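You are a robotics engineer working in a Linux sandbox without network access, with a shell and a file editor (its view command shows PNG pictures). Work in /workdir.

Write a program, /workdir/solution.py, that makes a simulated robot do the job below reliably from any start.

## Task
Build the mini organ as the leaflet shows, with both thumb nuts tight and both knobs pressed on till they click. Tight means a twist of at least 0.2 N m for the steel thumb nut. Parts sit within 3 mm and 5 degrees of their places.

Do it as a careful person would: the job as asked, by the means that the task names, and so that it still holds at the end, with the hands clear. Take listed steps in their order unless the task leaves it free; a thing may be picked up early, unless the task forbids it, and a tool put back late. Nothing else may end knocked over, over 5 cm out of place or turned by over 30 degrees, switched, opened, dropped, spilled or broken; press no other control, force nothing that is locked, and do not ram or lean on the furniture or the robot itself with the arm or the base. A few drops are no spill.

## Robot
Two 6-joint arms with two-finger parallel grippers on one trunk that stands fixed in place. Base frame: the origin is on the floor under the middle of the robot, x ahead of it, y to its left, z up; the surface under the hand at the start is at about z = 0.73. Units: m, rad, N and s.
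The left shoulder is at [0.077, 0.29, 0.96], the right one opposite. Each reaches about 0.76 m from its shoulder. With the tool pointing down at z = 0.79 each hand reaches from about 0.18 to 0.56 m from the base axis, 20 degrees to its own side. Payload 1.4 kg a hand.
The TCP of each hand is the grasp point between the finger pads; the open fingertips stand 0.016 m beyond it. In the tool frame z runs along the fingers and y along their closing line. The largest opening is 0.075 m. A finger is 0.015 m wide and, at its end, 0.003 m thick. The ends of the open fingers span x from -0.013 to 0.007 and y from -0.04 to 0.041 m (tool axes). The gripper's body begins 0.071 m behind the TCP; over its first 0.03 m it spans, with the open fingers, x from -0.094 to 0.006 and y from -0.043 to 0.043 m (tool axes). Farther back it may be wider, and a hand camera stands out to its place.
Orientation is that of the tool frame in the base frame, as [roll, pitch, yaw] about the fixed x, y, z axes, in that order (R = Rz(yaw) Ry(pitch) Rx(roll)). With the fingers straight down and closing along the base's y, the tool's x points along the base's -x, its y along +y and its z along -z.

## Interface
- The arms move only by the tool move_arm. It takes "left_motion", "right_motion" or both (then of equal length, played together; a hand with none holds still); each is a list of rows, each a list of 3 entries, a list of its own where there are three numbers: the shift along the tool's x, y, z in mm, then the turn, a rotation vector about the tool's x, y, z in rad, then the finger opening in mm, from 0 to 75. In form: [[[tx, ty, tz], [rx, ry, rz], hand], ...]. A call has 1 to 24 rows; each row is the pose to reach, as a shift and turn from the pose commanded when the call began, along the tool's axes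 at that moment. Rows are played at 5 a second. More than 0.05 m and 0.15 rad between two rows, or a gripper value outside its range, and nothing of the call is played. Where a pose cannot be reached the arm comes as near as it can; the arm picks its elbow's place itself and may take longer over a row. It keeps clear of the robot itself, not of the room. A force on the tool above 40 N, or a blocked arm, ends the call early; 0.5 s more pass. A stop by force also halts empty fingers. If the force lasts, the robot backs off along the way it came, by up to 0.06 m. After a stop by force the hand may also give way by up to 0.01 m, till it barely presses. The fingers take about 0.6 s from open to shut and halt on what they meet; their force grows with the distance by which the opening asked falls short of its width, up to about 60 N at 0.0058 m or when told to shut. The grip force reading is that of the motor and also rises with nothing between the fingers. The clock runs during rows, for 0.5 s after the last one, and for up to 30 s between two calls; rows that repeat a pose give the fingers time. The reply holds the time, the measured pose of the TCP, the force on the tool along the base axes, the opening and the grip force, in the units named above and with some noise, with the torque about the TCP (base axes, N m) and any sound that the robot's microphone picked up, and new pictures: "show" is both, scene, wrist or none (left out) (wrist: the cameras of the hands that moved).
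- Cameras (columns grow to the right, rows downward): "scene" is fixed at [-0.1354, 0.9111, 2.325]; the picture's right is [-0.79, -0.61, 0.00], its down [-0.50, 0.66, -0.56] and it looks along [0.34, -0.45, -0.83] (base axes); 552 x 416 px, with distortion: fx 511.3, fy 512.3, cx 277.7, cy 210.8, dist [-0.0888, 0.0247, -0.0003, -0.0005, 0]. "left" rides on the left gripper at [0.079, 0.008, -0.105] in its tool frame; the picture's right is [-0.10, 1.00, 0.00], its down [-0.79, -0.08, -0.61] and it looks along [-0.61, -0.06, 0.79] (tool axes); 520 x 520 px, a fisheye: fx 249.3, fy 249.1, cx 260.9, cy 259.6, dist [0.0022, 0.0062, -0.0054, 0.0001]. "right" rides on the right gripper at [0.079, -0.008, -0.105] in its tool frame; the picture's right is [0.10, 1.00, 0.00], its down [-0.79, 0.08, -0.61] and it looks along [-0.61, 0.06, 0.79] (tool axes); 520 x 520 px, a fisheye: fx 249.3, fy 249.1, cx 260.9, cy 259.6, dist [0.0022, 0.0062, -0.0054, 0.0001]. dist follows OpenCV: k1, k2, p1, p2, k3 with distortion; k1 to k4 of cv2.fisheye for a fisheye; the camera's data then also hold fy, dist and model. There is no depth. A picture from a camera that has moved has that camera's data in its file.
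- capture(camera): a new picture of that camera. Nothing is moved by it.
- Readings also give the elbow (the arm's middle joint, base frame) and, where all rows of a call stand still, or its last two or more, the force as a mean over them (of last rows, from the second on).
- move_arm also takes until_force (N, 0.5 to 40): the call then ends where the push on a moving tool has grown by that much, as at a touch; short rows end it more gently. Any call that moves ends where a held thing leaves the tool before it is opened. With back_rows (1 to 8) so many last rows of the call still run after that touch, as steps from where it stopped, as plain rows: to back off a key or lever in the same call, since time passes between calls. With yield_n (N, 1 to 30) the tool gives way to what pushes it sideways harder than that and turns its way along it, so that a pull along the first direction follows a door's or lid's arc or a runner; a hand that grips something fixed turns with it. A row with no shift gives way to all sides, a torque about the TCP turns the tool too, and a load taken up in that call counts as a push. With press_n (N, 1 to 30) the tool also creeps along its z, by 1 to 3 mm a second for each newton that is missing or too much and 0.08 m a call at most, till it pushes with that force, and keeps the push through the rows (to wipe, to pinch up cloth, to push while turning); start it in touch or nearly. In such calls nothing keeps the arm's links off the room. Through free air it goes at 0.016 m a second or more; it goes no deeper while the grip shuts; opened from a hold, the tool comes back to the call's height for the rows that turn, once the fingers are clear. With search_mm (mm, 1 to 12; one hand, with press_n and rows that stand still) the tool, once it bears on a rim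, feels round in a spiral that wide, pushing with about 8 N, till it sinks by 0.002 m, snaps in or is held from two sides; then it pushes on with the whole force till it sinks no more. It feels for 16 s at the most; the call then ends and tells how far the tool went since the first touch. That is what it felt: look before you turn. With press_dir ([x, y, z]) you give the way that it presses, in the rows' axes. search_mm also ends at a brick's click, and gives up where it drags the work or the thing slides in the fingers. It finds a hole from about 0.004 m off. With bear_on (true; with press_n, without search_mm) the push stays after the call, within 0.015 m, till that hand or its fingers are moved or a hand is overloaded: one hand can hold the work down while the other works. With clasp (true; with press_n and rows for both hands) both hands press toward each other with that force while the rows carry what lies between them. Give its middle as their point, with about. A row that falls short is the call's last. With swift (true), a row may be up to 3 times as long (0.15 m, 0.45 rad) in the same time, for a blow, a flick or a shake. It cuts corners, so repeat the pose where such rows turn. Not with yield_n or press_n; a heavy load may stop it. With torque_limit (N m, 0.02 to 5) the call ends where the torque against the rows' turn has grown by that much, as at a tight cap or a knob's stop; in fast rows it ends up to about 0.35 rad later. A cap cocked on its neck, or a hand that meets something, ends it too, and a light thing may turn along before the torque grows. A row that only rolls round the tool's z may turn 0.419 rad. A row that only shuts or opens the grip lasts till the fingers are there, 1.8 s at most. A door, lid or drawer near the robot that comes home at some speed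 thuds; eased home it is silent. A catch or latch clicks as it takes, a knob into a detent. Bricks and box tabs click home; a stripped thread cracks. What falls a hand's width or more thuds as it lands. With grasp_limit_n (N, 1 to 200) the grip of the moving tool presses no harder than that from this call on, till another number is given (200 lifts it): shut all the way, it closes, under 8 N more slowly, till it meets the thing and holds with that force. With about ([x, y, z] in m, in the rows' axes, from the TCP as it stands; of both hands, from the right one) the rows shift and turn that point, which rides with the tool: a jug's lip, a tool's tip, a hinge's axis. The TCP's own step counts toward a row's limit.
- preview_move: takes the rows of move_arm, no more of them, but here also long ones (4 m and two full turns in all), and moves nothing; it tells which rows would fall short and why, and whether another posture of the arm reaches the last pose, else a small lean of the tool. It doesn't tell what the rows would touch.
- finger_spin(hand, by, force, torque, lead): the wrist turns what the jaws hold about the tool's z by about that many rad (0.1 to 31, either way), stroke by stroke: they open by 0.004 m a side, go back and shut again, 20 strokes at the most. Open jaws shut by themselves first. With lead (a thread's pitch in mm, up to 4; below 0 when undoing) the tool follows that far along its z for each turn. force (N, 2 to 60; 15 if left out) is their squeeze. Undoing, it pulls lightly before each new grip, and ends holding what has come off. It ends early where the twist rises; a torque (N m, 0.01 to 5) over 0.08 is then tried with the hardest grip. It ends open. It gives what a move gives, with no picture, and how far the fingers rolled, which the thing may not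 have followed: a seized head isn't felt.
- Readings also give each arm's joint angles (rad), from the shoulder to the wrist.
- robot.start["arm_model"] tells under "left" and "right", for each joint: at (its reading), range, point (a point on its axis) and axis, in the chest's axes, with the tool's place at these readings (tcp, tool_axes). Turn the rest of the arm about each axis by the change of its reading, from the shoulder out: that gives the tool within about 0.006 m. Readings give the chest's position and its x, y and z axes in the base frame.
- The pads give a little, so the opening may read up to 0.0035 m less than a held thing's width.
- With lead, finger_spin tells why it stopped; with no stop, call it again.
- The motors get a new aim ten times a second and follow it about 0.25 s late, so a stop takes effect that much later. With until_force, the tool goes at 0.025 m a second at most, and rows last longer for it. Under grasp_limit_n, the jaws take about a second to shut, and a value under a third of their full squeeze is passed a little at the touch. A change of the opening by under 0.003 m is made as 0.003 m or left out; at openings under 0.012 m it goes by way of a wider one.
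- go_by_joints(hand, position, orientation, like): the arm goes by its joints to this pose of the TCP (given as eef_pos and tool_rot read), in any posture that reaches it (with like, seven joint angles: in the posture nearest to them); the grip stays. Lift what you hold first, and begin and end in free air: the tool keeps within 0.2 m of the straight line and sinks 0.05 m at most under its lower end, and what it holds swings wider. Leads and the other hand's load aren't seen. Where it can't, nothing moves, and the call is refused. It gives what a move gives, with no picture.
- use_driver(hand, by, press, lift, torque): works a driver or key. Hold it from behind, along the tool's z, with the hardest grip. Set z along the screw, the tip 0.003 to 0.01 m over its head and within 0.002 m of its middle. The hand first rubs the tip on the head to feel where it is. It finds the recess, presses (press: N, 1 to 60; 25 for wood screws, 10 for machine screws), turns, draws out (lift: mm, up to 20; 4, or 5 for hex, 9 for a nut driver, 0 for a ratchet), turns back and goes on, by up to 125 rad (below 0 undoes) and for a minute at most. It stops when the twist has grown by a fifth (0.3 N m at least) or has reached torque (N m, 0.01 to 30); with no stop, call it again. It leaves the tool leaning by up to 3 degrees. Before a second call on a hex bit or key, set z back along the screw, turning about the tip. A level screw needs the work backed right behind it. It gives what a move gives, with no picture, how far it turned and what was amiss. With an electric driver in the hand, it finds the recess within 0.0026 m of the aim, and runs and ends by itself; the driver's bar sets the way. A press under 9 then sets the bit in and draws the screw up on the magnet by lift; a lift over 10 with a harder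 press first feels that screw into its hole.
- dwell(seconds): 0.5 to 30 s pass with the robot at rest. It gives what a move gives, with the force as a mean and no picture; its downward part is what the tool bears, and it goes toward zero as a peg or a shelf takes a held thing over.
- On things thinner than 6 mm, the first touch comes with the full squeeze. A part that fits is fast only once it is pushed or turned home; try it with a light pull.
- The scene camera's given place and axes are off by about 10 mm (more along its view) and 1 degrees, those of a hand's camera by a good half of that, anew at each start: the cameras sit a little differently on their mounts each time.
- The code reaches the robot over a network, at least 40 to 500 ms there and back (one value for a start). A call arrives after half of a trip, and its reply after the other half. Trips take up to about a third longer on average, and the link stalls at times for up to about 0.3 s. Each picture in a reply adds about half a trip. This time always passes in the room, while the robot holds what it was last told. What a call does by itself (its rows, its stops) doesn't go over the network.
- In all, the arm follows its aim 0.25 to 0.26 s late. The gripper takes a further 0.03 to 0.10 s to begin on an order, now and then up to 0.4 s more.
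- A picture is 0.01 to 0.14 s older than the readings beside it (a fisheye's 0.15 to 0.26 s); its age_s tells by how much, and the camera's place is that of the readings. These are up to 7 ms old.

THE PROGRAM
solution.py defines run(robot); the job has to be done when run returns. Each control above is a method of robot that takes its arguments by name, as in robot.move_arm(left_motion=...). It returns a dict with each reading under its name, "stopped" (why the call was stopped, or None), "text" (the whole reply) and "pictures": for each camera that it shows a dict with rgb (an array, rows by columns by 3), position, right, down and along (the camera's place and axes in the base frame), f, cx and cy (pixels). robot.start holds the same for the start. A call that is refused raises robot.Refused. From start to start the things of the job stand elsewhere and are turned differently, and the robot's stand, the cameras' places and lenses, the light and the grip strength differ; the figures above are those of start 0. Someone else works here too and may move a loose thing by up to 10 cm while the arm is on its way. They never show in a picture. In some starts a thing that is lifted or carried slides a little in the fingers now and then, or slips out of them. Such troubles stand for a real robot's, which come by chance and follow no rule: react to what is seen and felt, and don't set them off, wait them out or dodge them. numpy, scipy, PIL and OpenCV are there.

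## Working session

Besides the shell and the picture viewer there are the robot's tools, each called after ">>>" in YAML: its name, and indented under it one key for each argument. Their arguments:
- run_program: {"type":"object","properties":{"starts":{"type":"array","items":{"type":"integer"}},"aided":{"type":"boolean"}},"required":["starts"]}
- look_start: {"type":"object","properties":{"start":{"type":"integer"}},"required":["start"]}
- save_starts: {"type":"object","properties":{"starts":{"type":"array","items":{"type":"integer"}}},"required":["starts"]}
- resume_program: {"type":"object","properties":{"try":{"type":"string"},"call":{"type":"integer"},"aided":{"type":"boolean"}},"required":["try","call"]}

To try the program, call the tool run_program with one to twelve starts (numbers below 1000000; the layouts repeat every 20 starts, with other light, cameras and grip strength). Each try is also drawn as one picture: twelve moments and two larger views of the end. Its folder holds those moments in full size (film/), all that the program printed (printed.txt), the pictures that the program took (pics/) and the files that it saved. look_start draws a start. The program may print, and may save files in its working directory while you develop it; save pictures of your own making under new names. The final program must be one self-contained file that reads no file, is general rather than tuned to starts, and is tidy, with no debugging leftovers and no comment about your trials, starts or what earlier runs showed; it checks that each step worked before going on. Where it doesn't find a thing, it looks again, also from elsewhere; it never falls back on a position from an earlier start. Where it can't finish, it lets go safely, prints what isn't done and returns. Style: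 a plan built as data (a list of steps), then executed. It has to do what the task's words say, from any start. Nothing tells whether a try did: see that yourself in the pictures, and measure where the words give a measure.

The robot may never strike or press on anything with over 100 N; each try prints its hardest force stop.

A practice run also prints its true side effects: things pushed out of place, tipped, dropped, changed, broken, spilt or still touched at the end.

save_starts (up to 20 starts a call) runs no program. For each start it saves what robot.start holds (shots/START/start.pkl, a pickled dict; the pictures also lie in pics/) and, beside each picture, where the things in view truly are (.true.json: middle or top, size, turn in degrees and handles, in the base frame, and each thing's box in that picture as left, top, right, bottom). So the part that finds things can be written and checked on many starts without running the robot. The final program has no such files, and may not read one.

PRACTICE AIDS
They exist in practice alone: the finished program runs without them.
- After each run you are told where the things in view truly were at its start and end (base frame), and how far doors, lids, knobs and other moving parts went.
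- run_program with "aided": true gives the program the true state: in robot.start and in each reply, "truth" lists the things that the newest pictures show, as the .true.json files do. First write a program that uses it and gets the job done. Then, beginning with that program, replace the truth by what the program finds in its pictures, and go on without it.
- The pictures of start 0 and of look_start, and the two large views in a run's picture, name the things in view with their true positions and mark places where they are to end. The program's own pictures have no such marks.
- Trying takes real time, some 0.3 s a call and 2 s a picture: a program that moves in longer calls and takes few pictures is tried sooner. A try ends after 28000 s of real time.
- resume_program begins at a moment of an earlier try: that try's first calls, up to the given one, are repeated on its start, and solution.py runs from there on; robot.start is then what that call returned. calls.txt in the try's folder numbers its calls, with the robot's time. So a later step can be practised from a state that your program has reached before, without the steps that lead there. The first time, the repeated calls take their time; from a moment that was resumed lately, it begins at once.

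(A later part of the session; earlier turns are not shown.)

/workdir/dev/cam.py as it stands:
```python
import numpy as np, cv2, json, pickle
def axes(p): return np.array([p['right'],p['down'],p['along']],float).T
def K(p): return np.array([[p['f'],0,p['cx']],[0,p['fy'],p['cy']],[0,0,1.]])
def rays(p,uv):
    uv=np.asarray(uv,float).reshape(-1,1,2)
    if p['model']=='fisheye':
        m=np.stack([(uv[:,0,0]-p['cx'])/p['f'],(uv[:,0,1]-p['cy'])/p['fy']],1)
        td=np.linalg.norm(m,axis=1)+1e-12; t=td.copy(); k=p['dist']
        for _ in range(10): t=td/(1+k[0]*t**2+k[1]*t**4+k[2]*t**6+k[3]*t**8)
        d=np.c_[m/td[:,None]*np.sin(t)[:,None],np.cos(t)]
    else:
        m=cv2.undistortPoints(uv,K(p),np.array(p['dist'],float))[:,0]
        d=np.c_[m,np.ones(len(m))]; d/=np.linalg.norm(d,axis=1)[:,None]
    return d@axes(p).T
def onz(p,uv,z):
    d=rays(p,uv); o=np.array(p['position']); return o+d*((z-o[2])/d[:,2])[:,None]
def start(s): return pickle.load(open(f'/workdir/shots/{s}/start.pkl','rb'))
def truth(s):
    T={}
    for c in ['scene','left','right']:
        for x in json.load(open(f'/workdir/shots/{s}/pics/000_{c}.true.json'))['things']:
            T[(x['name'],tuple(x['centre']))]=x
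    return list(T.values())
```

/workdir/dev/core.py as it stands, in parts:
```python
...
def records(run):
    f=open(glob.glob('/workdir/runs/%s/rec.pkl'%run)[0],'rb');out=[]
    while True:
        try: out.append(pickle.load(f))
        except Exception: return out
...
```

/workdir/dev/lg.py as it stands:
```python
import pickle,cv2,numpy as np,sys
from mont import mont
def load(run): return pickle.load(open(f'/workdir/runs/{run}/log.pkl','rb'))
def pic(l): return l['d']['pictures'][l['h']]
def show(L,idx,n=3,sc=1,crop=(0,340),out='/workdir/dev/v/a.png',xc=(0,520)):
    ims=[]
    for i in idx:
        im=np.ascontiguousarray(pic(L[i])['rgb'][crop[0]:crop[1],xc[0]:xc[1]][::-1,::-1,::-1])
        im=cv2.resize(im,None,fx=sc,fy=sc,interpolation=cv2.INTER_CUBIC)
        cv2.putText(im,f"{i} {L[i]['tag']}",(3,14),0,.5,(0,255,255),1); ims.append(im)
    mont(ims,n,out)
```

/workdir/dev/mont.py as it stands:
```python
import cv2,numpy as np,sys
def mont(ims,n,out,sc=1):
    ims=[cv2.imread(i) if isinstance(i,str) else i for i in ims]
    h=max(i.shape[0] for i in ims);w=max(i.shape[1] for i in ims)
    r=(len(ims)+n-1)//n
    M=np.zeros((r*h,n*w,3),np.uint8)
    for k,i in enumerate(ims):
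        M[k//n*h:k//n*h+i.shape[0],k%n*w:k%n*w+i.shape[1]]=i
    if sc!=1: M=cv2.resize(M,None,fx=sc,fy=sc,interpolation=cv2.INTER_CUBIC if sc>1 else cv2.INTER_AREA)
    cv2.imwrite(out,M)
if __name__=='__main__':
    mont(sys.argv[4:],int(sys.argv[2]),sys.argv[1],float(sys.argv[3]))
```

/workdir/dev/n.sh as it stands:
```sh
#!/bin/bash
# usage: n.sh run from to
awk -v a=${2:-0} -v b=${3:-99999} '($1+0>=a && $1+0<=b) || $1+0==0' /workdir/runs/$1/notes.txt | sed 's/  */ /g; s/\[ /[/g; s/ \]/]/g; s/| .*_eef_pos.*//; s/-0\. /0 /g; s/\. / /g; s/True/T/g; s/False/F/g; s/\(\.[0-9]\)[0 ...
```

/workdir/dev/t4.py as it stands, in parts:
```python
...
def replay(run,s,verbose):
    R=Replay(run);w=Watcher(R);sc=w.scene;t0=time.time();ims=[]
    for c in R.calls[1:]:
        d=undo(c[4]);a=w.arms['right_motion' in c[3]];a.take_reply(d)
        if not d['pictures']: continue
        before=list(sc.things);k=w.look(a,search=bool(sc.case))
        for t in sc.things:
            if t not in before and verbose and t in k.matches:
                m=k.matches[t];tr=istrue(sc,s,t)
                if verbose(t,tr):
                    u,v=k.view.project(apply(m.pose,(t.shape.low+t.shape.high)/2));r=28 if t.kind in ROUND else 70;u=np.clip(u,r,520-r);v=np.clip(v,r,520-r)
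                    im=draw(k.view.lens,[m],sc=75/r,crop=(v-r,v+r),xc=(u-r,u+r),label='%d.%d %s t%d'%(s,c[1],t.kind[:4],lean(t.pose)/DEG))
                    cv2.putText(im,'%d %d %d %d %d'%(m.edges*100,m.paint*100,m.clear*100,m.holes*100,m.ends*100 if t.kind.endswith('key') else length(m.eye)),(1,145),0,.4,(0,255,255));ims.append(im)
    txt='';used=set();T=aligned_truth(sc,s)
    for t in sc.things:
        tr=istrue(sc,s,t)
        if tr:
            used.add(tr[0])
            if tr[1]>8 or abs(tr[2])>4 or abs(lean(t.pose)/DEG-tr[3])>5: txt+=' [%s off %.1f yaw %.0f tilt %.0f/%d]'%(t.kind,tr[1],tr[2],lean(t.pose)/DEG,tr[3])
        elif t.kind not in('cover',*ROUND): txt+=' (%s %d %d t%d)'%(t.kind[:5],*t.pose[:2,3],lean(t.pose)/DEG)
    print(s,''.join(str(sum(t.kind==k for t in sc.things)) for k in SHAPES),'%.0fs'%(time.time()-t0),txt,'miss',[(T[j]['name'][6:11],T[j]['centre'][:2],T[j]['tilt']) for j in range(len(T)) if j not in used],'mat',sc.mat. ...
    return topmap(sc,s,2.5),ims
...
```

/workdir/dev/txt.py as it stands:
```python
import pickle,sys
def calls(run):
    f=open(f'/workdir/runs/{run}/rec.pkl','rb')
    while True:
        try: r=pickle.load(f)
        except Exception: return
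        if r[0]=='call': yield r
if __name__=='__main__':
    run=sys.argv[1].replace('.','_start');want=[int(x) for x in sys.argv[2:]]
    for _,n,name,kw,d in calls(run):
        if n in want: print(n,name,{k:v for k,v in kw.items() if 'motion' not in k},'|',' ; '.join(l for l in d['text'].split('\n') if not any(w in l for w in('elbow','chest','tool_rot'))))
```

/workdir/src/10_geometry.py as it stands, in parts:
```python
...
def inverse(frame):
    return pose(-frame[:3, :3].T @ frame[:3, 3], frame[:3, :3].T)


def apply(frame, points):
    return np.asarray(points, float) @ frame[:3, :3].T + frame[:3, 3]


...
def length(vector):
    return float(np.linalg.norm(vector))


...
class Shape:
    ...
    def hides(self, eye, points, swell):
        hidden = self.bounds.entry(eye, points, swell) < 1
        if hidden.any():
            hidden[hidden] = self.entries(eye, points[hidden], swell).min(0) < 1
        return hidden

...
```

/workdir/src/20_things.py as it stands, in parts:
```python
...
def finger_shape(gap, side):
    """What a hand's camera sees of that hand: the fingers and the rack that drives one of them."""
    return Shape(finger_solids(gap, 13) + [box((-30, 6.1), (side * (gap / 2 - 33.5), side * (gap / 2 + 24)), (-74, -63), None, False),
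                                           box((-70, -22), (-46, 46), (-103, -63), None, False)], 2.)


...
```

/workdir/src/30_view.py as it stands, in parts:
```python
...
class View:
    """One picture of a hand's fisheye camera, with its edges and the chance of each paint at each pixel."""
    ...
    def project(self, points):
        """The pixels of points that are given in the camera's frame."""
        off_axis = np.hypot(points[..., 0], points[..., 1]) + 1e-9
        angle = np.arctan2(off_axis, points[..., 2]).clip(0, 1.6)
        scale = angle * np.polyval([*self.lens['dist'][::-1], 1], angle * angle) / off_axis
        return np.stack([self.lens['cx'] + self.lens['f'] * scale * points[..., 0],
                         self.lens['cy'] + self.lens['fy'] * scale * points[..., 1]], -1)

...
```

```bash
cd /workdir/dev; cat nut.py; python nut.py 012.9 | cut -c1-150 | head -75
```

```text
import sys,re
N=r'-?\d+\.?\d*'
for run in sys.argv[1:]:
    out='\n== '+run;last=None;cnt=0
    for l in open('/workdir/runs/%s/notes.txt'%run.replace('.','_start')):
        w=l.split();v=[float(x) for x in re.findall(N,l.replace('j6',''))]
        if len(w)<3: continue
        if "PLAN ('nut" in l: out+='\n#%s '%w[0];cnt=0;last=1
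        if not last: continue
        cnt+=1
        if cnt>LIM if (LIM:=int(__import__('os').environ.get('L',70))) else 0: continue
        if w[2]=='carry' and ' at ' in l: out+=' c(%.1f %.1f %.1f)'%tuple(v[8:11])
        elif w[2]=='nut': out+=' n(%.1f %.1f %.1f)'%tuple(v[2:5])
        elif w[2]=='PULL': out+=' PULL%s %.1f|'%(w[0],v[3])
        elif w[2]=='NUT': out+=' %s%.1f'%('z' if 'nut' in l else '?',v[4])
        elif w[2]=='roll' and v[10]<30: out+='%s[%.2f%s]'%('' if w[3]=='True' else '!',v[3],'' if 21<v[10]<24.5 else ' g%.0f'%v[10])
        elif w[2] in('STOP','SOUND','STUCK','SEATED'): out+=' <%s %s>'%(w[0],re.sub(r'move_arm stopped in|\(.*hand\):|the ','',' '.join(w[3:]))[:42])
    print(out)

== 012.9
#51  c(0.9 1.2 35.5) c(0.7 -0.0 12.5) c(0.6 0.3 5.9) c(0.9 0.5 4.1) <61  row 3  torque grew by amount asked; comma>![0.01] n(-0.8 -0.2 2.9)[-0.05] n(-
```

```bash
cd /workdir/dev; L=95 python nut.py 012.9 012.1 012.13 | cut -c1-1500; W=140 ./n.sh 012_start9 88 112
```

```text
== 012.9
#51  c(0.9 1.2 35.5) c(0.7 -0.0 12.5) c(0.6 0.3 5.9) c(0.9 0.5 4.1) <61  row 3  torque grew by amount asked; comma>![0.01] n(-0.8 -0.2 2.9)[-0.05] n(-0.6 -0.0 2.9)[0.03] PULL65 3.9|[0.01] z5.0[0.04] z5.0[0.03] z4.8[-0.03 g24] z4.5[0.01] z4.0[0.05] z3.7[0.05] z3.3[0.05] z2.8[0.03] z2.5[0.03] z2.1[-0.04] z1.8[0.00] z1.4[0.05] z1.0[0.04] z0.4 <94  row 10  torque grew by amount asked; comm>![0.03][0.21][0.28][0.32][0.31][0.33][0.30][0.37][0.35][0.39][0.43][0.45][0.43][0.47][0.43][0.07] <111 nut True [ 0.3 -1. -1.1 0.4 0.1 0. ]> <128 move_arm None t: 407.1 | left_eef_pos: [0.>

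== 012.1
#36 
#40  c(0.1 0.5 36.9) c(-1.3 -0.4 12.3) c(-1.0 -0.5 11.8) c(0.5 1.0 9.4) c(0.7 0.0 9.5) c(0.3 0.5 6.7) c(0.5 0.3 5.2) <54  row 3  torque grew by amount asked; comma>![0.00] n(1.4 1.9 7.4)[-0.06] n(0.6 1.7 6.7)[-0.02] PULL58 9.5|[-0.03] z5.1[-0.03] z5.1[0.01 g25] z4.8[0.00] z4.4[0.02 g25] z3.9[0.05] z3.5[0.05 g25] z3.1[0.02] z2.7[0.03 g25] z2.2[0.02] z1.9[0.03 g25] z1.5[0.01] z1.2[0.04 g25] z0.7[0.02] z0.3[0.13 g25] z-0.2 <89  row 4  torque grew by amount asked; comma>![0.01][0.33][0.25][0.30][0.34][0.33][0.36][0.37][0.35][0.38][0.40][0.40][0.35][0.40][0.42][0.05] <106 nut True [-0.1 0.1 -0.3 -0.1 -0.1 0. ]>
#106 
#116  c(-0.0 4.3 31.6) c(-0.9 1.9 10.3) c(0.4 -1.2 9.5) c(0.3 -0.3 8.8) c(-0.5 -0.3 6.2) c(-0.5 -0.2 6.1)[0.02] n(-0.3 -0.6 6.1)[0.00] n(1.6 -21.5 6.2)[-0.05] PULL130 18.0|[0.05] z13.7 <133  row 7  force on tool passed its limit at >![-0.02 g0][0.10 g0][0.20 g0][0.15 g0][0.18 g0][0.15 g0][0.12 g0][0.08 g0][0.04 g0][0.08 g0][0.11 g0][0.08 g0][0.10 g0][0.10 g0][0.12 g0][0.09 g0] ?13.7 <150  row 9  force on tool passed its limit at >![0.03 g0][0.01 g0][-0.04 g0][0.02 g0][0.06 g0][0.07 g0][0.08 g0][-0.01 g0][-0.01 g0][0.04 g0][0.08 g0][0.10 g0][0.15 g0][0.07 g0][0.14 g0][0.00 g0] z8.8[0.00 g0] z4.7[0.07] z4.5[0.07] z3.7[0.03] z3.6[0.08] z2.5[0.08] z2.4[-0.02] z2.2[0.03] z1.5[0.02] z1.1[-0.01] z0.7[0.04] z0.3[0.03] z0.0[0.02]

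== 012.13
#69  c(0.1 1.0 35.8) c(-0.7 0.0 11.1) c(0.0 0.2 4.7) c(0.1 0.2 4.5) <79  row 3  torque grew by amount asked; comma>![-0.02] n(1.9 0.3 3.8)[0.03] n(-0.3 -1.4 2.9)[-0.03] PULL83 3.6|[-0.05] z4.7[0.05] z4.4[0.02] z4.1[0.07] z3.7[0.02] z3.2[0.01] z3.0[0.07] z2.6[0.02] z2.3[0.05] z1.8[0.06] z1.5[0.07] z1.2[0.03] z0.8[-0.04] z0.3[0.10] z0.1 <112  row 7  held thing left tool; commanded po>![0.01 g0][0.03 g0][0.06 g0][-0.03 g0][0.00 g0][-0.01 g0][0.00 g0][0.03 g0][0.04 g0][0.00 g0][-0.03 g0][0.01 g0][0.03 g0][0.04 g0][0.03 g0][0.00 g0] <128 move_arm None t: 388.9 | left_eef_pos: [0.> z-1.5[0.02 g0] <132 move_arm None t: 395.9 | left_eef_pos: [0.> ?-1.6[0.02 g0] z-1.0 <137  row 5  held thing left tool; commanded po>![0.05 g0][0.04 g0][0.02 g0][0.04 g0][0.09 g0][-0.04 g0][0.03 g0][0.02 g0][0.08 g0][0.01 g0]
 88 295 roll T j6 -1.27 twist 0.00 F [-3.7, 1.8, 0.9] at [0.9 2.2 1.5] gap 24.3 14.9
 89 298 roll T j6 1.28 twist 0.02 F [-1.7, -0.4, 0.4] at [-0.5 -0.8 0.] gap 38.2 0.0
 89 298 NUT ['nut', 'cover', 'case'] [[-0.2 0 1.4]] [363.2 66.9] -0.6
 90 303 roll T j6 -1.27 twist 0.05 F [3.6, -2.8, 0.3] at [1.3 2.3 0.9] gap 22.7 14.6
 91 306 roll T j6 1.28 twist 0.00 F [1.2, -1.0, 0.1] at [-0.3 -1.4 0.2] gap 37.7 0.2
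 91 306 NUT ['nut', 'cover', 'case'] [[-0.2 -0.1 1.]] [363.3 67.] -0.6
 92 311 roll T j6 -1.28 twist 0.04 F [1.4, -1.2, 0.9] at [1.1 2.2 0.4] gap 24.3 15.0
 93 314 roll T j6 1.28 twist 0.00 F [1.3, -0.8, -0.2] at [-0.4 -0.7 -0.2] gap 38.2 0.1
 93 314 NUT ['nut', 'cover', 'case'] [[-0.2 -0.1 0.4]] [363.3 67.] -0.6
 94 319 STOP move_arm stopped in row 10 (left hand): the torque grew by the amount asked; the commanded pose is now the measured one t: 318.
 94 319 roll F j6 -0.75 twist 0.03 F [0.0, 1.3, 1.4] at [0.1 1.3 0.6] gap 23.0 13.7
 95 320 roll T j6 -0.78 twist 0.21 F [0.5, -0.9, 8.2] at [0.5 -0.5 -0.6] gap 22.2 54.0
 96 321 roll T j6 -0.80 twist 0.28 F [-0.2, -0.2, 7.4] at [0.6 -0.5 -0.7] gap 22.2 53.9
 97 323 roll T j6 -0.82 twist 0.32 F [0.8, -0.3, 8.0] at [0.5 -0.5 -0.8] gap 22.2 53.6
 98 324 roll T j6 -0.85 twist 0.31 F [1.0, -0.9, 7.8] at [0.3 -0.4 -0.8] gap 22.5 53.8
 99 325 roll T j6 -0.88 twist 0.33 F [2.2, -1.7, 6.8] at [0.3 -0.5 -0.8] gap 22.5 53.4
100 327 roll T j6 -0.90 twist 0.30 F [1.0, -2.3, 7.1] at [0.3 -0.3 -0.8] gap 22.5 54.7
101 328 roll T j6 -0.92 twist 0.37 F [1.1, -1.1, 7.5] at [0.3 -0.4 -0.8] gap 22.5 53.8
102 329 roll T j6 -0.94 twist 0.35 F [-0.9, -0.4, 6.5] at [0.3 -0.3 -0.9] gap 22.5 53.4
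103 330 roll T j6 -0.95 twist 0.39 F [-0.7, -0.5, 8.7] at [0.3 -0.4 -1.] gap 22.5 53.9
104 332 roll T j6 -0.96 twist 0.43 F [-1.3, -0.7, 7.2] at [0.2 -0.4 -1.] gap 22.5 53.8
105 333 roll T j6 -0.98 twist 0.45 F [0.6, -1.6, 9.0] at [0.4 -0.3 -1.] gap 22.5 54.2
106 334 roll T j6 -0.99 twist 0.43 F [1.6, -1.4, 8.4] at [0.4 -0.4 -1.] gap 22.5 53.6
107 336 roll T j6 -1.01 twist 0.47 F [1.1, -0.7, 7.5] at [0.4 -0.3 -1.] gap 22.5 54.3
108 337 roll T j6 -1.02 twist 0.43 F [1.1, -1.3, 7.7] at [0.4 -0.4 -1.1] gap 22.5 54.2
109 339 roll T j6 -1.02 twist 0.07 F [-6.5, 3.0, 0.4] at [0.8 0.7 0.4] gap 22.5 53.8
111 342 SEATED nut T [0.3 -1 -1.1 0.4 0.1 0.]
111 342 search [237.9 513.2] ['nut']
112 347 search [297.9 603.2] ['nut']
```

```bash
cd /workdir/dev; cat > t10.py <<'E'
from core import *
for d in sorted(glob.glob('/workdir/runs/%s'%sys.argv[1])):
    run=os.path.basename(d);L=[r for r in records(run) if r[0]=='look'];out=''
    for a,b in zip(L,L[1:]):
        if b[1]<16: continue
        A=[(k,p[:3,3],par) for k,p,par in a[4]['things']];B=[(k,p[:3,3],par) for k,p,par in b[4]['things']]
        if len(A)==len(B) and all(x[0]==y[0] and (x[2] or y[2] or length(x[1]-y[1])<14) for x,y in zip(A,B)): continue
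        gone=[x for x in A if not x[2] and not any(y[0]==x[0] and length(x[1]-y[1])<14 for y in B)];new=[y for y in B if not y[2] and not any(y[0]==x[0] and length(x[1]-y[1])<14 for x in A)]
        if gone or new: out+=' #%d'%b[1]+''.join(' -%s(%d,%d)'%(k[:5],*p[:2]) for k,p,_ in gone)+''.join(' +%s(%d,%d)'%(k[:5],*p[:2]) for k,p,_ in new)
    nf=[r[1] for r in L for m in r[3] if m['kind']=='case' and not m['ok'] and m['sc'][4]>.3]
    print(run,out[:420],'| case not found',nf[:14])
E
python t10.py '01[12]*'
```

```text
011_start0  #45 -case(493,24) +case(366,12) #61 -black(347,-200) #76 +black(347,-200) | case not found [67, 68, 70]
011_start1  #27 -case(392,76) +case(373,67) #41 -black(242,-194) -black(279,-240) #52 +black(279,-240) +black(242,-194) | case not found [68, 70, 72]
011_start11  #25 -case(383,119) +case(384,146) | case not found []
011_start12  | case not found [34, 52, 57, 59, 61, 63]
011_start14  | case not found []
011_start18  #17 +D/G/A(423,549) #38 -strip(381,74) #53 -case(536,76) +case(413,46) #68 -D/G/A(423,550) +D/G/A(424,535) | case not found []
011_start19  #26 -black(272,14) #31 +black(272,17) #41 -black(275,14) #42 +black(272,13) #43 -black(272,13) #46 +black(274,16) #64 +black(326,-391) #76 -black(326,-391) +strip(492,-236) +black(324,-374) #88 -case(486,27) +case(382,14) #116 -black(324,-374) | case not found []
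011_start2  #39 -case(537,22) +case(413,-6) #41 -cover(612,-263) #42 +cover(612,-264) #44 -black(401,-248) #48 +black(402,-247) #110 -black(402,-247) #114 +black(402,-247) | case not found []
011_start3  #38 -case(528,-27) +case(404,-32) #41 -C/F k(404,153) +C/F k(386,128) | case not found []
011_start4  #30 -strip(292,-4) -black(290,-301) #34 +black(290,-301) #44 -case(440,-31) +case(363,-11) | case not found []
011_start8  #18 +black(580,570) #19 -black(580,570) +black(570,555) #25 -black(187,113) -nut(185,450) #28 -black(570,555) #36 +nut(185,449) #39 +black(188,110) | case not found [72, 74, 76]
012_start0  #45 -case(492,19) +case(366,8) #47 -black(346,-205) #61 +black(346,-205) | case not found [359, 416]
012_start1  #25 -case(391,71) +case(375,65) #39 -nut(250,249) +nut(303,227) #129 -case(375,65) +case(367,97) #132 -case(370,97) +case(375,67) #149 -black(266,-89) +black(254,-72) #166 -black(254,-72) +black(268,-86) | case not found [149]
012_start12  | case not found []
012_start13  #20 -board(417,-184) -black(330,-309) #24 +black(330,-309) #53 -case(436,21) +case(397,44) #56 -black(330,-309) #69 +black(331,-309) #136 -case(397,45) +case(386,59) #153 -case(386,59) +case(372,67) | case not found []
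012_start14  | case not found []
012_start18  | case not found []
012_start3  #38 -case(528,-29) +case(403,-36) #83 -E/B k(553,-76) +C/F k(576,-66) #94 -C/F k(576,-66) +E/B k(553,-78) #149 -black(354,-199) | case not found [83, 97]
012_start4  #35 -black(312,-202) -black(287,-253) +strip(443,-284) #36 +black(311,-201) +black(286,-254) #48 -case(438,-31) +case(362,-6) #149 -case(362,-6) +case(365,15) | case not found []
012_start5  #36 -case(392,73) +case(356,80) #134 -case(355,79) +case(351,100) #137 -case(351,100) +case(355,80) #160 -strip(492,-176) +strip(503,-185) | case not found [133, 135]
012_start6  #26 -D/G/A(186,0) #72 -case(431,-80) +case(364,-77) #114 -nut(237,-30) -black(322,-245) -black(280,-301) #225 -case(363,-48) +case(362,-32) #415 -case(359,-17) +case(358,-2) | case not found [119, 122, 125, 126, 187, 282, 301, 320, 339, 358, 377, 396, 434, 453]
012_start7  #34 -case(434,-81) +case(348,-77) | case not found []
012_start9  #18 +nut(237,513) #29 -case(399,68) +case(363,66) #32 -black(316,-252) #33 -cover(474,-216) #35 +cover(503,-220) #37 +black(317,-252) #39 -black(317,-252) #51 +black(316,-252) #53 -nut(237,513) | case not found [57, 58, 59, 60, 63]
```

```bash
cd /workdir/dev; cat > t11.py <<'E'
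from core import *
for d in sorted(glob.glob('/workdir/runs/%s'%sys.argv[1])):
    run=os.path.basename(d);L=[r for r in records(run) if r[0]=='look']
    for a,b in zip(L,L[1:]):
        ca,cb=(Counter(k for k,p,par in x[4]['things']) for x in(a,b))
        for k in ca-cb:
            print(run,b[1],k,[(np.round(m['sc'],2).tolist(),round(length(m['pose'][:3,3]))) for m in b[3] if m['kind']==k and not m['ok'] and m['sc'][4]>.8])
E
python t11.py '01[12]*'
```

```text
011_start0 11 E/B key [([0.63, 0.42, 0.85, 0.5, 1.0, 2.86], 239)]
011_start0 61 black key [([0.74, 0.5, 0.84, 1.0, 0.98, 1.57], 268)]
011_start1 41 black key [([0.81, 0.55, 0.79, 1.0, 1.0, 1.17], 266), ([0.72, 0.53, 0.78, 1.0, 1.0, 1.88], 310)]
011_start19 26 black key [([0.7, 0.51, 0.88, 1.0, 1.0, 1.16], 270)]
011_start19 41 black key [([0.68, 0.52, 0.89, 1.0, 1.0, 3.07], 251)]
011_start19 43 black key [([0.8, 0.51, 0.91, 1.0, 0.92, 1.31], 294)]
011_start19 116 black key [([0.07, 0.16, 0.86, 0.5, 1.0, 2.4], 170)]
011_start2 6 knob []
011_start2 7 nut []
011_start2 41 cover [([0.18, 0.53, 0.64, 0.14, 1.0, 0.59], 266)]
011_start2 44 black key [([0.86, 0.55, 0.75, 1.0, 1.0, 1.89], 204)]
011_start2 110 black key [([0.9, 0.54, 0.76, 1.0, 1.0, 0.38], 204)]
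011_start4 30 black key [([0.67, 0.45, 0.91, 1.0, 1.0, 0.75], 241), ([0.6, 0.51, 0.83, 1.0, 1.0, 1.52], 260)]
011_start8 25 black key [([0.04, 0.91, 0.1, 0.0, 1.0, 0.11], 264)]
011_start8 25 nut [([0.05, 0.94, 0.05, 0.09, 1.0, 0.15], 382)]
011_start8 28 black key [([0.22, 0.02, 0.91, 0.21, 1.0, 1.2], 371)]
012_start0 11 C/F key [([0.68, 0.33, 0.87, 0.5, 0.9, 2.15], 366)]
012_start0 47 black key [([0.77, 0.5, 0.84, 1.0, 0.97, 1.93], 266)]
012_start13 20 black key [([0.71, 0.47, 0.84, 1.0, 1.0, 1.45], 197)]
012_start13 56 black key [([0.89, 0.32, 0.78, 1.0, 0.93, 1.28], 257), ([0.66, 0.42, 0.79, 1.0, 1.0, 1.01], 285)]
012_start18 4 nut [([0.46, 0.93, 0.63, 0.6, 0.81, 1.82], 357)]
012_start3 83 E/B key [([0.23, 0.15, 0.62, 0.15, 1.0, 2.46], 197)]
012_start3 94 C/F key [([0.2, 0.37, 0.65, 0.0, 1.0, 1.02], 257)]
012_start3 149 black key [([0.69, 0.55, 0.78, 0.0, 1.0, 1.13], 167)]
012_start4 35 black key [([0.74, 0.52, 0.72, 1.0, 1.0, 1.08], 249), ([0.74, 0.49, 0.87, 1.0, 1.0, 1.49], 268)]
012_start6 26 D/G/A key [([0.39, 0.45, 0.88, 0.1, 1.0, 2.31], 262)]
012_start6 114 black key [([0.73, 0.53, 0.88, 1.0, 1.0, 0.86], 248), ([0.76, 0.53, 0.86, 1.0, 1.0, 0.83], 281)]
012_start9 11 black key [([0.2, 0.4, 0.81, 0.02, 0.82, 0.96], 262)]
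012_start9 32 black key [([0.88, 0.55, 0.77, 1.0, 1.0, 1.74], 244)]
012_start9 33 cover [([0.1, 0.46, 0.59, 0.34, 0.94, 1.4], 156)]
012_start9 39 black key [([0.89, 0.54, 0.76, 1.0, 1.0, 1.35], 268)]
012_start9 53 nut [([0.5, 0.96, 0.92, 0.0, 1.0, 2.35], 210)]
```

```bash
cd /workdir/runs; grep -H SEATED 01[12]*/notes.txt | sed 's/_start/./; s/\/notes.txt: */ /; s/  */ /g; s/ [0-9]* SEATED//; s/\[ /[/; s/ \]/]/;s/True/T/' | grep -v "nut" | tr '\n' ';' | cut -c1-3800; cd ../dev;  W=150 ./n.sh 012_start7 52 64
```

```text
011.0 59 board T [0.1 -0.6 -0.5 0. -0.3 0.3];011.0 75 cover T [0.5 0.4 -0.1 0.5 -0.1 0.];011.0 92 knob T [0.1 -0.3 1.1 -0.1 0.3 0.1];011.1 39 board T [0.1 0.5 -0.4 -0. 0.4 -0.];011.1 51 cover T [0.2 -0.2 -0.2 0.1 -0.3 -0.1];011.11 45 strip T [-0.7 1.4 0.1 1. 0. -0.2];011.11 56 C/F key T [0.3 -0.1 -0. 0.2 0.2 -0.];011.11 66 C/F key T [0. 0.1 0.7 -0.2 0.6 0.3];011.11 76 D/G/A key T [0.3 -0.1 -0.1 0.4 -0.2 -0.1];011.11 87 D/G/A key T [0.5 0.4 -0.2 0.6 -0.3 0.];011.12 26 board T [0.2 -0.4 -0.3 0. -0.2 0.3];011.12 37 cover T [0. -0.1 -0.1 0.3 0.1 0.3];011.14 26 board T [-0.1 -0.1 -0.5 0.2 -0.1 0.3];011.14 49 cover T [-0. -1. 0. 0.4 -0.2 -0.1];011.14 65 knob T [-0.2 -0.5 0.9 -0.5 0.4 0.1];011.18 66 E/B key T [0.8 -0.2 -0.4 -0.2 0.6 -0.5];011.18 176 high C key T [0.9 0.5 -0.6 -0.4 0.4 0.1];011.19 101 high C key T [-0.2 0.4 -0.5 -0.1 -1. 0.2];011.19 114 black key T [-0.4 -0.2 0.2 0.2 -0.4 -0.1];011.19 126 black key T [-0.2 -0.2 -0.1 -0.4 -0.3 -0.3];011.3 53 C/F key T [0.1 -0.9 -1. 0.3 -0.8 -0.1];011.3 64 C/F key T [0.2 0.1 -0.6 -0. -0. -0.5];011.3 76 E/B key T [0.3 -0.2 -1.4 0.2 -1.1 -0.];011.4 56 board T [0.4 0.3 -0.4 0. 0.7 0.1];011.4 72 knob T [-0.2 -0. 1.9 0.1 0.3 0.1];011.4 89 knob T [-0.1 -0.6 0.9 0.1 -0.1 0.];011.8 60 cover T [0.2 0.9 -0.2 0.1 -0.5 0.];012.0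 60 cover T [0.1 0.2 -0. 0.3 -0.3 0.];012.1 36 cover T [0.2 -0. -0.3 0. -0.6 -0.];012.12 25 cover T [-0.2 -0.1 -0. 0.4 -0. 0.1];012.13 68 cover T [-0.2 0.3 -0.3 0. -0.3 -0.2];012.14 29 cover T [0.1 -0.4 -0.5 0.3 -0.1 0.];012.3 51 E/B key T [-0.1 0. -0.9 -0.1 -0.6 -0.3];012.3 122 E/B key T [-0.3 0.2 -0.3 0.4 -0.8 0.2];012.4 63 cover T [0. -0.5 -0.4 0.1 0. -0.2];012.5 49 cover T [-0.1 0. -0.3 -0.1 -0.4 0.];012.6 92 cover T [0.5 -0.7 -0.4 0.2 -0.3 0.1];012.7 45 board T [-0.1 -0.2 -0.3 0.2 0.2 0.2];012.7 58 strip T [-0.6 0.2 1.2 -0.9 -0. 0.1];012.7 64 strip T [-0.3 0.3 3.1 0.1 0. -0.];012.7 117 C/F key T [0.6 -0.3 -0.1 -0. 0. -0.3];012.7 127 C/F key T [-0.2 0.3 -0.2 0.2 -0.1 -0.2];012.7 137 D/G/A key T [0.2 -0.1 -0.9 -0.2 -0.4 0.];012.7 148 D/G/A key T [0.1 0.2 -0.7 0.2 -0.4 -0.1];012.7 160 D/G/A key T [0.4 0. -0.6 -0.1 -0.3 -0.3];012.7 170 E/B key T [0.2 0.3 -1.1 -0.1 -0.6 0.3];012.7 194 E/B key T [0. 0.1 1.1 -0.1 -0.2 -0.2];012.9 50 cover T [-0. 0.2 -1.1 0.1 -0.4 -0.2];
 54 168 carry TT [0.1 -0.3 1 0.2 -0.1 0.2] at [-0.1 -1.5 32.8 0.6 0 0.2]
 55 170 carry TT [0.1 -0.2 1.1 0.3 -0.2 0.2] at [0.2 0.1 7.5 0.2 -0.1 0.2]
 56 171 carry TT [0.2 -0.2 0.9 0.4 -0.5 0.2] at [-0.4 0.2 0 0.1 -0.5 0.]
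 58 174 SEATED strip T [-0.6 0.2 1.2 -0.9 0 0.1]
 64 185 SEATED strip T [-0.3 0.3 3.1 0.1 0 -0.]
 64 185 PLAN ('C/F key', [486.0, 156.0], 'left', 'cost 1.2', [-8.0, 3.0, 10.0], 'pitch 5', F)
 [0.1 -0.4 9.1]]
 [0.3 -1.2 8.9]]
 [1 -0.5 8.9]]
 [-0.1 -1 8.9]]
 [0.9 -0.6 9.2]]
 [0.3 -1.1 8.9]]
 [0.6 0.4 21.6]]
 [0.5 0.5 21.5]]
```

```bash
cd /workdir; ls -ld --time-style=+%d.%H:%M start0 | awk '{print $6,$7}'; for n in 001 002 003 004 005 006 007 008 009 010 011 012; do f=$(ls -d runs/${n}_* | head -1); echo -n "$n $(stat -c %y $f/solution.py | cut -c9-16)-$(stat -c %y runs/${n}_*/film.png | sort | tail -1 | cut -c12-16); "; done; cd dev; python - <<'E'
from txt import calls
import glob,os
seen=0
for d in sorted(glob.glob('/workdir/runs/01[12]*')):
    k=0
    for _,n,name,kw,r in calls(os.path.basename(d)):
        if 'as far as' in r.get('text','') and k<2:
            k+=1;h='left' if 'left_motion' in kw else 'right'
            print(os.path.basename(d),n,[l[:130] for l in r['text'].split('\n') if 'as far as' in l][:1],r[h+'_eef_pos'],r[h+'_joint angles'])
E
```

```text
24.01:30 start0
001 -; 002 -; 003 24 01:44-00:00; 004 24 01:48-00:00; 005 24 01:58-00:00; 006 24 02:04-00:00; 007 24 02:13-00:00; 008 24 02:34-00:00; 009 24 03:02-00:00; 010 24 03:23-00:00; 011 24 03:42-00:00; 012 24 04:11-00:00; 011_start8 21 ["right hand out of reach, approached as far as the arm can: row 7 (row 7: the arm would meet the robot's body; short by 0.005 m and"] [0.1999, -0.3545, 0.8864] [-0.264, -0.37, 0.0, 2.491, 0.909, 1.602, -0.255]
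011_start8 26 ["left hand out of reach, approached as far as the arm can: row 5 (row 5: the arm would meet the robot's body; short by 0.014 m and "] [0.1913, 0.2376, 0.8783] [0.311, -0.202, 0.0, 2.435, 0.956, 1.532, 0.3]
012_start0 94 ['right hand out of reach, approached as far as the arm can: row 2 (row 2: joint 6 at its end (1 is at the shoulder); short by 0.003'] [0.428, -0.0886, 0.8144] [0.606, 0.641, 0.0, 1.649, 0.848, 1.552, -2.049]
012_start0 110 ['right hand out of reach, approached as far as the arm can: row 4 (row 4: joint 6 at its end (1 is at the shoulder); short by 0.001'] [0.429, -0.0865, 0.8159] [0.611, 0.644, 0.0, 1.641, 0.852, 1.557, -2.049]
012_start1 221 ["left hand out of reach, approached as far as the arm can: row 1 (row 1: the arm can't take that pose from this posture; short by 0"] [0.4194, -0.0668, 0.8302] [0.778, 1.281, 0.0, 0.379, 1.339, 1.552, 0.126]
012_start1 234 ['left hand out of reach, approached as far as the arm can: row 2 (row 2: joint 6 at its end (1 is at the shoulder); short by 0.001 '] [0.4006, -0.065, 0.826] [0.887, 0.831, 0.0, 1.274, 0.949, 1.538, -2.054]
012_start12 59 ['right hand out of reach, approached as far as the arm can: row 9 (row 9: joint 6 at its end (1 is at the shoulder); short by 0.003'] [0.4438, -0.082, 0.8201] [0.41, 0.688, 0.0, 1.555, 0.89, 1.525, 2.047]
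012_start12 60 ['right hand out of reach, approached as far as the arm can: row 2 (row 2: joint 6 at its end (1 is at the shoulder); short by 0.03 '] [0.4442, -0.0831, 0.8197] [0.408, 0.686, 0.0, 1.559, 0.887, 1.525, 2.051]
012_start13 128 ["left hand out of reach, approached as far as the arm can: row 1 (row 1: the arm can't take that pose from this posture; short by 0"] [0.479, 0.1256, 0.8128] [0.478, 0.757, 0.0, 1.454, 0.777, 1.56, -1.129]
012_start13 132 ["left hand out of reach, approached as far as the arm can: row 1 (row 1: the arm can't take that pose from this posture; short by 0"] [0.4613, 0.1343, 0.8211] [0.475, 0.621, 0.0, 1.656, 0.717, 1.524, -1.529]
012_start14 43 ["right hand out of reach, approached as far as the arm can: row 5 (row 5: the arm would meet the robot's body; short by 0.006 m and"] [0.2295, 0.0985, 0.7891] [1.197, 0.918, 0.0, 1.255, 0.935, 1.55, -0.375]
012_start14 61 ['right hand out of reach, approached as far as the arm can: row 6 (row 6: joint 6 at its end (1 is at the shoulder); short by 0.002'] [0.4458, -0.1319, 0.8174] [0.311, 0.611, 0.0, 1.693, 0.817, 1.552, 2.047]
012_start4 93 ['right hand out of reach, approached as far as the arm can: row 9 (row 9: joint 6 at its end (1 is at the shoulder); short by 0.001'] [0.4224, -0.1127, 0.8178] [0.372, 0.6, 0.0, 1.709, 0.853, 1.546, 2.044]
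012_start4 94 ['right hand out of reach, approached as far as the arm can: row 2 (row 2: joint 6 at its end (1 is at the shoulder); short by 0.028'] [0.4222, -0.1123, 0.8178] [0.374, 0.597, 0.0, 1.712, 0.852, 1.548, 2.053]
012_start5 115 ["left hand out of reach, approached as far as the arm can: row 3 (row 3: the arm would meet the robot's body; short by 0.005 m and "] [0.2236, 0.4155, 0.8026] [-0.415, 0.009, 0.0, 2.597, 0.595, 1.553, -1.84]
012_start6 44 ["left hand out of reach, approached as far as the arm can: row 8 (row 8: the arm would meet the robot's body; short by 0.029 m and "] [0.186, 0.2617, 0.9214] [0.328, -0.536, 0.0, 2.431, 1.1, 1.7, 0.394]
012_start6 45 ["right hand out of reach, approached as far as the arm can: row 6 (row 6: the arm would meet the robot's body; short by 0.012 m and"] [0.2155, -0.2985, 0.923] [0.028, -0.419, 0.0, 2.365, 1.044, 1.628, 0.152]
012_start9 128 ["left hand out of reach, approached as far as the arm can: row 12 (row 12: the arm would meet the robot's body; short by 0.012 m an"] [0.223, 0.3185, 0.8744] [-0.072, -0.166, 0.0, 2.409, 0.89, 1.588, -0.094]ls: cannot access 'runs/001_*': No such file or directory
stat: cannot statx '/solution.py': No such file or directory
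stat: cannot statx 'runs/001_*/film.png': No such file or directory
stat: cannot statx 'runs/002_start1/solution.py': No such file or directory
stat: cannot statx 'runs/002_*/film.png': No such file or directory
```

```bash
cd /workdir/dev; cat > w.py <<'E'
"""w.py run x,y[,z] radius count : crops of the nearest pictures of a place"""
from core import *
ims=[];a=sys.argv[1:]
while a:
    run,p,rad,cnt=a[0].replace('.','_start'),[float(v) for v in a[1].split(',')],int(a[2]),int(a[3]);name=a[0];a=a[4:]
    p=np.array((p+[742])[:3]);R=records(run);C={r[1]:r for r in R if r[0]=='call'};out=[]
    for r in R:
        if r[0]=='look':
            q=apply(inverse(r[4]['camera']),p);pic=C[r[1]][4]['pictures'][r[2]];v=View.__new__(View);v.lens=pic;u=v.project(q)
            hid=finger_shape(round(r[4]['gap']),1).hides(apply(inverse(r[4]['tool']),r[4]['camera'][:3,3]),apply(inverse(r[4]['tool']),p[None]),3)[0]
            if (u>15).all() and (u<505).all() and length(u-260)<270 and not hid: out.append((length(q),r[1],u,pic))
    for d,n,u,pic in sorted(out,key=lambda o:o[0])[:cnt]:
        rgb=cv2.imdecode(pic['rgb'],1)[...,::-1];im=cv2.getRectSubPix(np.ascontiguousarray(rgb),(2*rad,2*rad),tuple(map(float,u)))
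        im=np.ascontiguousarray(cv2.resize((255*(im/255.)**.75).astype(np.uint8),(240,240),interpolation=cv2.INTER_CUBIC)[::-1,::-1]);cv2.putText(im,'%s:%d d%d'%(name,n,d),(2,12),0,.45,(0,255,255));ims.append(im)
mont(ims,6,'v/a.png')
E
ls ../runs | tr '\n' ' '; python t4.py False '008_start8' '008_start9' '008_start12' '008_start19' '008_start10' '008_start18' 2>&1 | cut -c1-330
```

```text
002_start1 003_start14 004_start11 005_start11 005_start12 005_start4 006_start18 007_start11 008_start0 008_start1 008_start10 008_start11 008_start12 008_start14 008_start15 008_start18 008_start19 008_start2 008_start3 008_start8 009_start0 009_start1 009_start11 009_start14 010_start20 010_start21 010_start22 010_start23 011_start0 011_start1 011_start11 011_start12 011_start14 011_start18 011_start19 011_start2 011_start3 011_start4 011_start8 012_start0 012_start1 012_start12 012_start13 012_start14 012_start18 012_start3 012_start4 012_start5 012_start6 012_start7 012_start9 12 11123215122 11s  miss [] mat [437. 178.]
8 11123215121 13s  miss [] mat [178. 438.]
19 11123215112 12s  miss [] mat [439. 179.]
10 11123125122 15s  miss [] mat [439. 177.]
18 11122215122 11s  miss [('white', [0.427, 0.538], 90)] mat [178. 439.]
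```

```bash
cd /workdir/dev; ls w/ ../shots | tr '\n' ' '; cat p1.py | head -12; cat > t12.py <<'E'
from core import *
for s in range(20):
    T=cam.truth(s);print(s,'case',[np.round(np.array(t['centre'][:2])*1000).astype(int).tolist() for t in T if 'case' in t['name']][0],[(t['name'][6:11],np.round(np.array(t['centre'])*1000).astype(int).tolist(),t['tilt']) for t in T if t['tilt']>2],len(T))
E
python t12.py
```

```text
../shots: 0 1 10 11 12 13 14 15 16 17 18 19 2 3 4 5 6 7 8 9  w/: 0.pkl 1.pkl 10.pkl 11.pkl 12.pkl 14.pkl 15.pkl 18.pkl 19.pkl 2.pkl 3.pkl 8.pkl from core import *
cv2.setNumThreads(1)
STEPS=[('board',shift(72,0,15)),('strip',shift(-29,0,12))]+[(k,shift(-14.1,WHITE_PLACES[n],20)) for k,ns in (('C/F key',(0,3)),('D/G/A key',(1,4,5)),('E/B key',(2,6)),('high C key',(7,))) for n in ns]+[('black key',shift(9.3,y,20)) for y in BLACK_PLACES]+[('cover',shift(61.2,0,42.8))]+[('nut',shift(61.2,s*106,54.8)) for s in(1,-1)]+[('knob',shift(72,s*35,56)) for s in (1,-1)]
def desc(m):
    t=m.grasp.tool;tips=apply(t,(0,0,16))
    return '%s%s(%.1f p%d x%d y%d)'%(m.arm.name[0],'>' if m.place is not None else '',m.cost,np.arcsin(t[2,0])/DEG*-1,tips[0],tips[1])
def job(a):
    s,drag=a
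    w=pickle.load(open('w/%d.pkl'%s,'rb'));sc=w.scene;p=Planner(sc,w.arms);out='%d case %s: '%(s,sc.case.pose[:2,3].round());t0=time.time()
    if drag: sc.case.local=shift(-min(drag,max(0,sc.case.pose[0,3]-345)))@sc.case.local
    for kind,seat in STEPS:
        out+=' | '+kind[:3]
0 case [494, 24] [] 16
1 case [393, 77] [('white', [542, 367, 745], 6)] 16
2 case [535, 23] [] 16
3 case [535, -27] [('white', [688, 313, 745], 6)] 16
4 case [438, -31] [] 16
5 case [391, 71] [] 16
6 case [435, -77] [] 16
7 case [435, -77] [] 16
8 case [385, 73] [] 16
9 case [399, 69] [] 16
10 case [485, -27] [('white', [339, 423, 742], 24)] 16
11 case [385, 123] [] 16
12 case [385, 23] [] 16
13 case [435, 23] [] 16
14 case [385, -27] [('white', [462, 421, 742], 34)] 16
15 case [535, 73] [] 16
16 case [397, -21] [] 16
17 case [485, 73] [] 16
18 case [535, 73] [('white', [427, 538, 740], 90)] 16
19 case [487, 26] [] 16
```

View /workdir/dev/v/b.png

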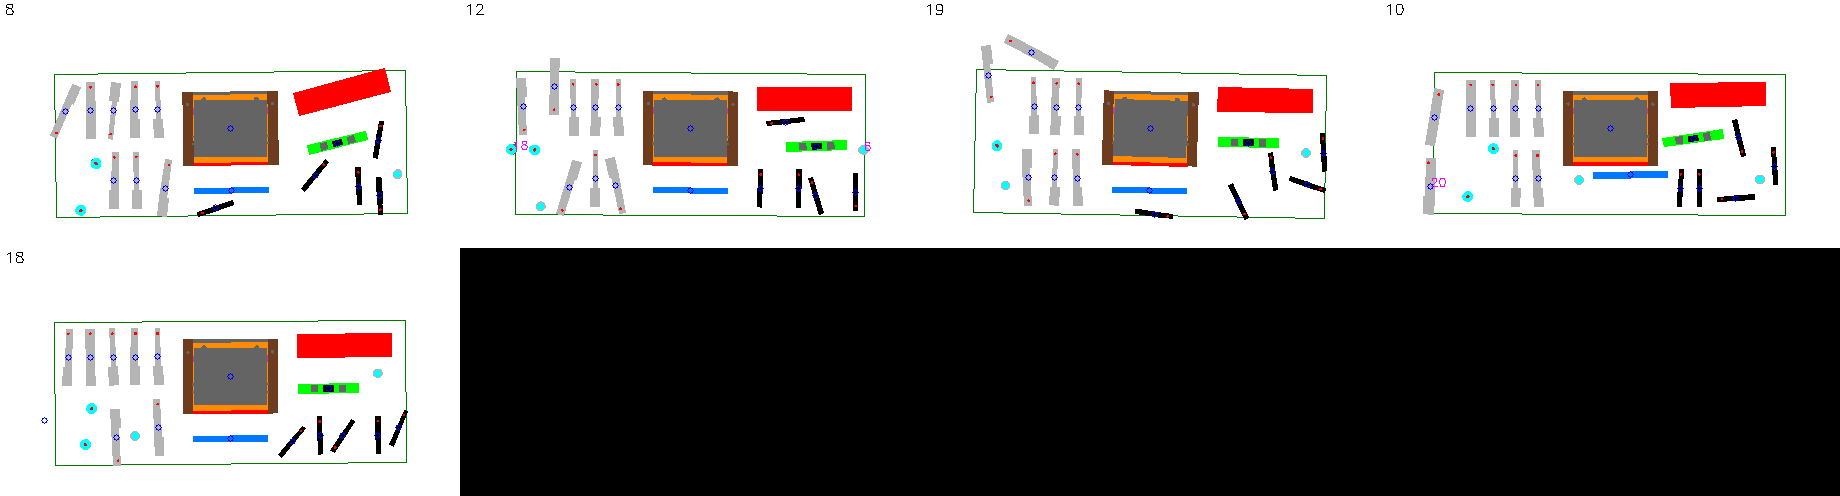

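```bash
cd /workdir/dev; python w.py 012.9 237,513 30 4 012.12 333,575 30 2 012.18 427,542 90 4 011.18 424,540 90 2 011.8 300,520 100 3 011.19 400,470 100 3
```

```text
(no output)
```

View /workdir/dev/v/a.png

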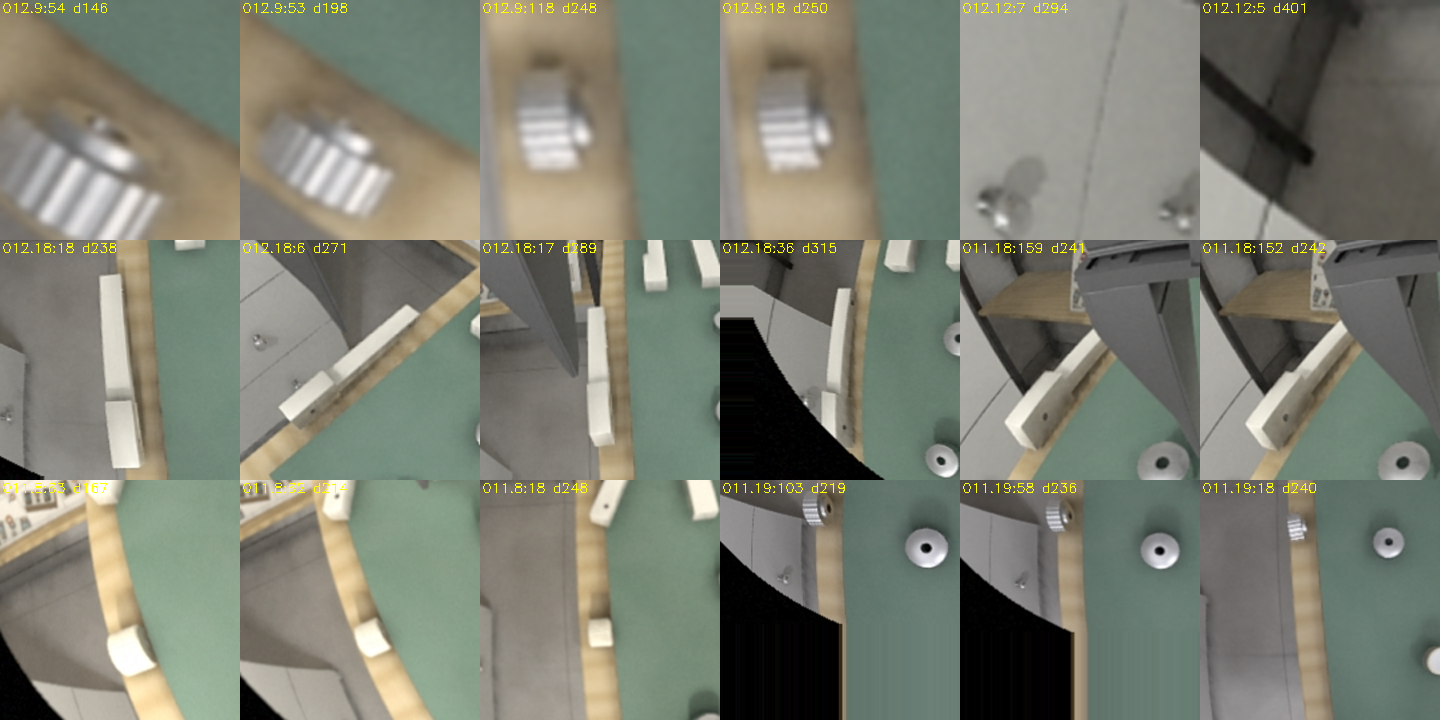

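```bash
cd /workdir/dev; python w.py 011.8 275,531,740 26 12 008.8 275,531,740 26 6 011.19 485,492,740 26 6
```

```text
(no output)
```

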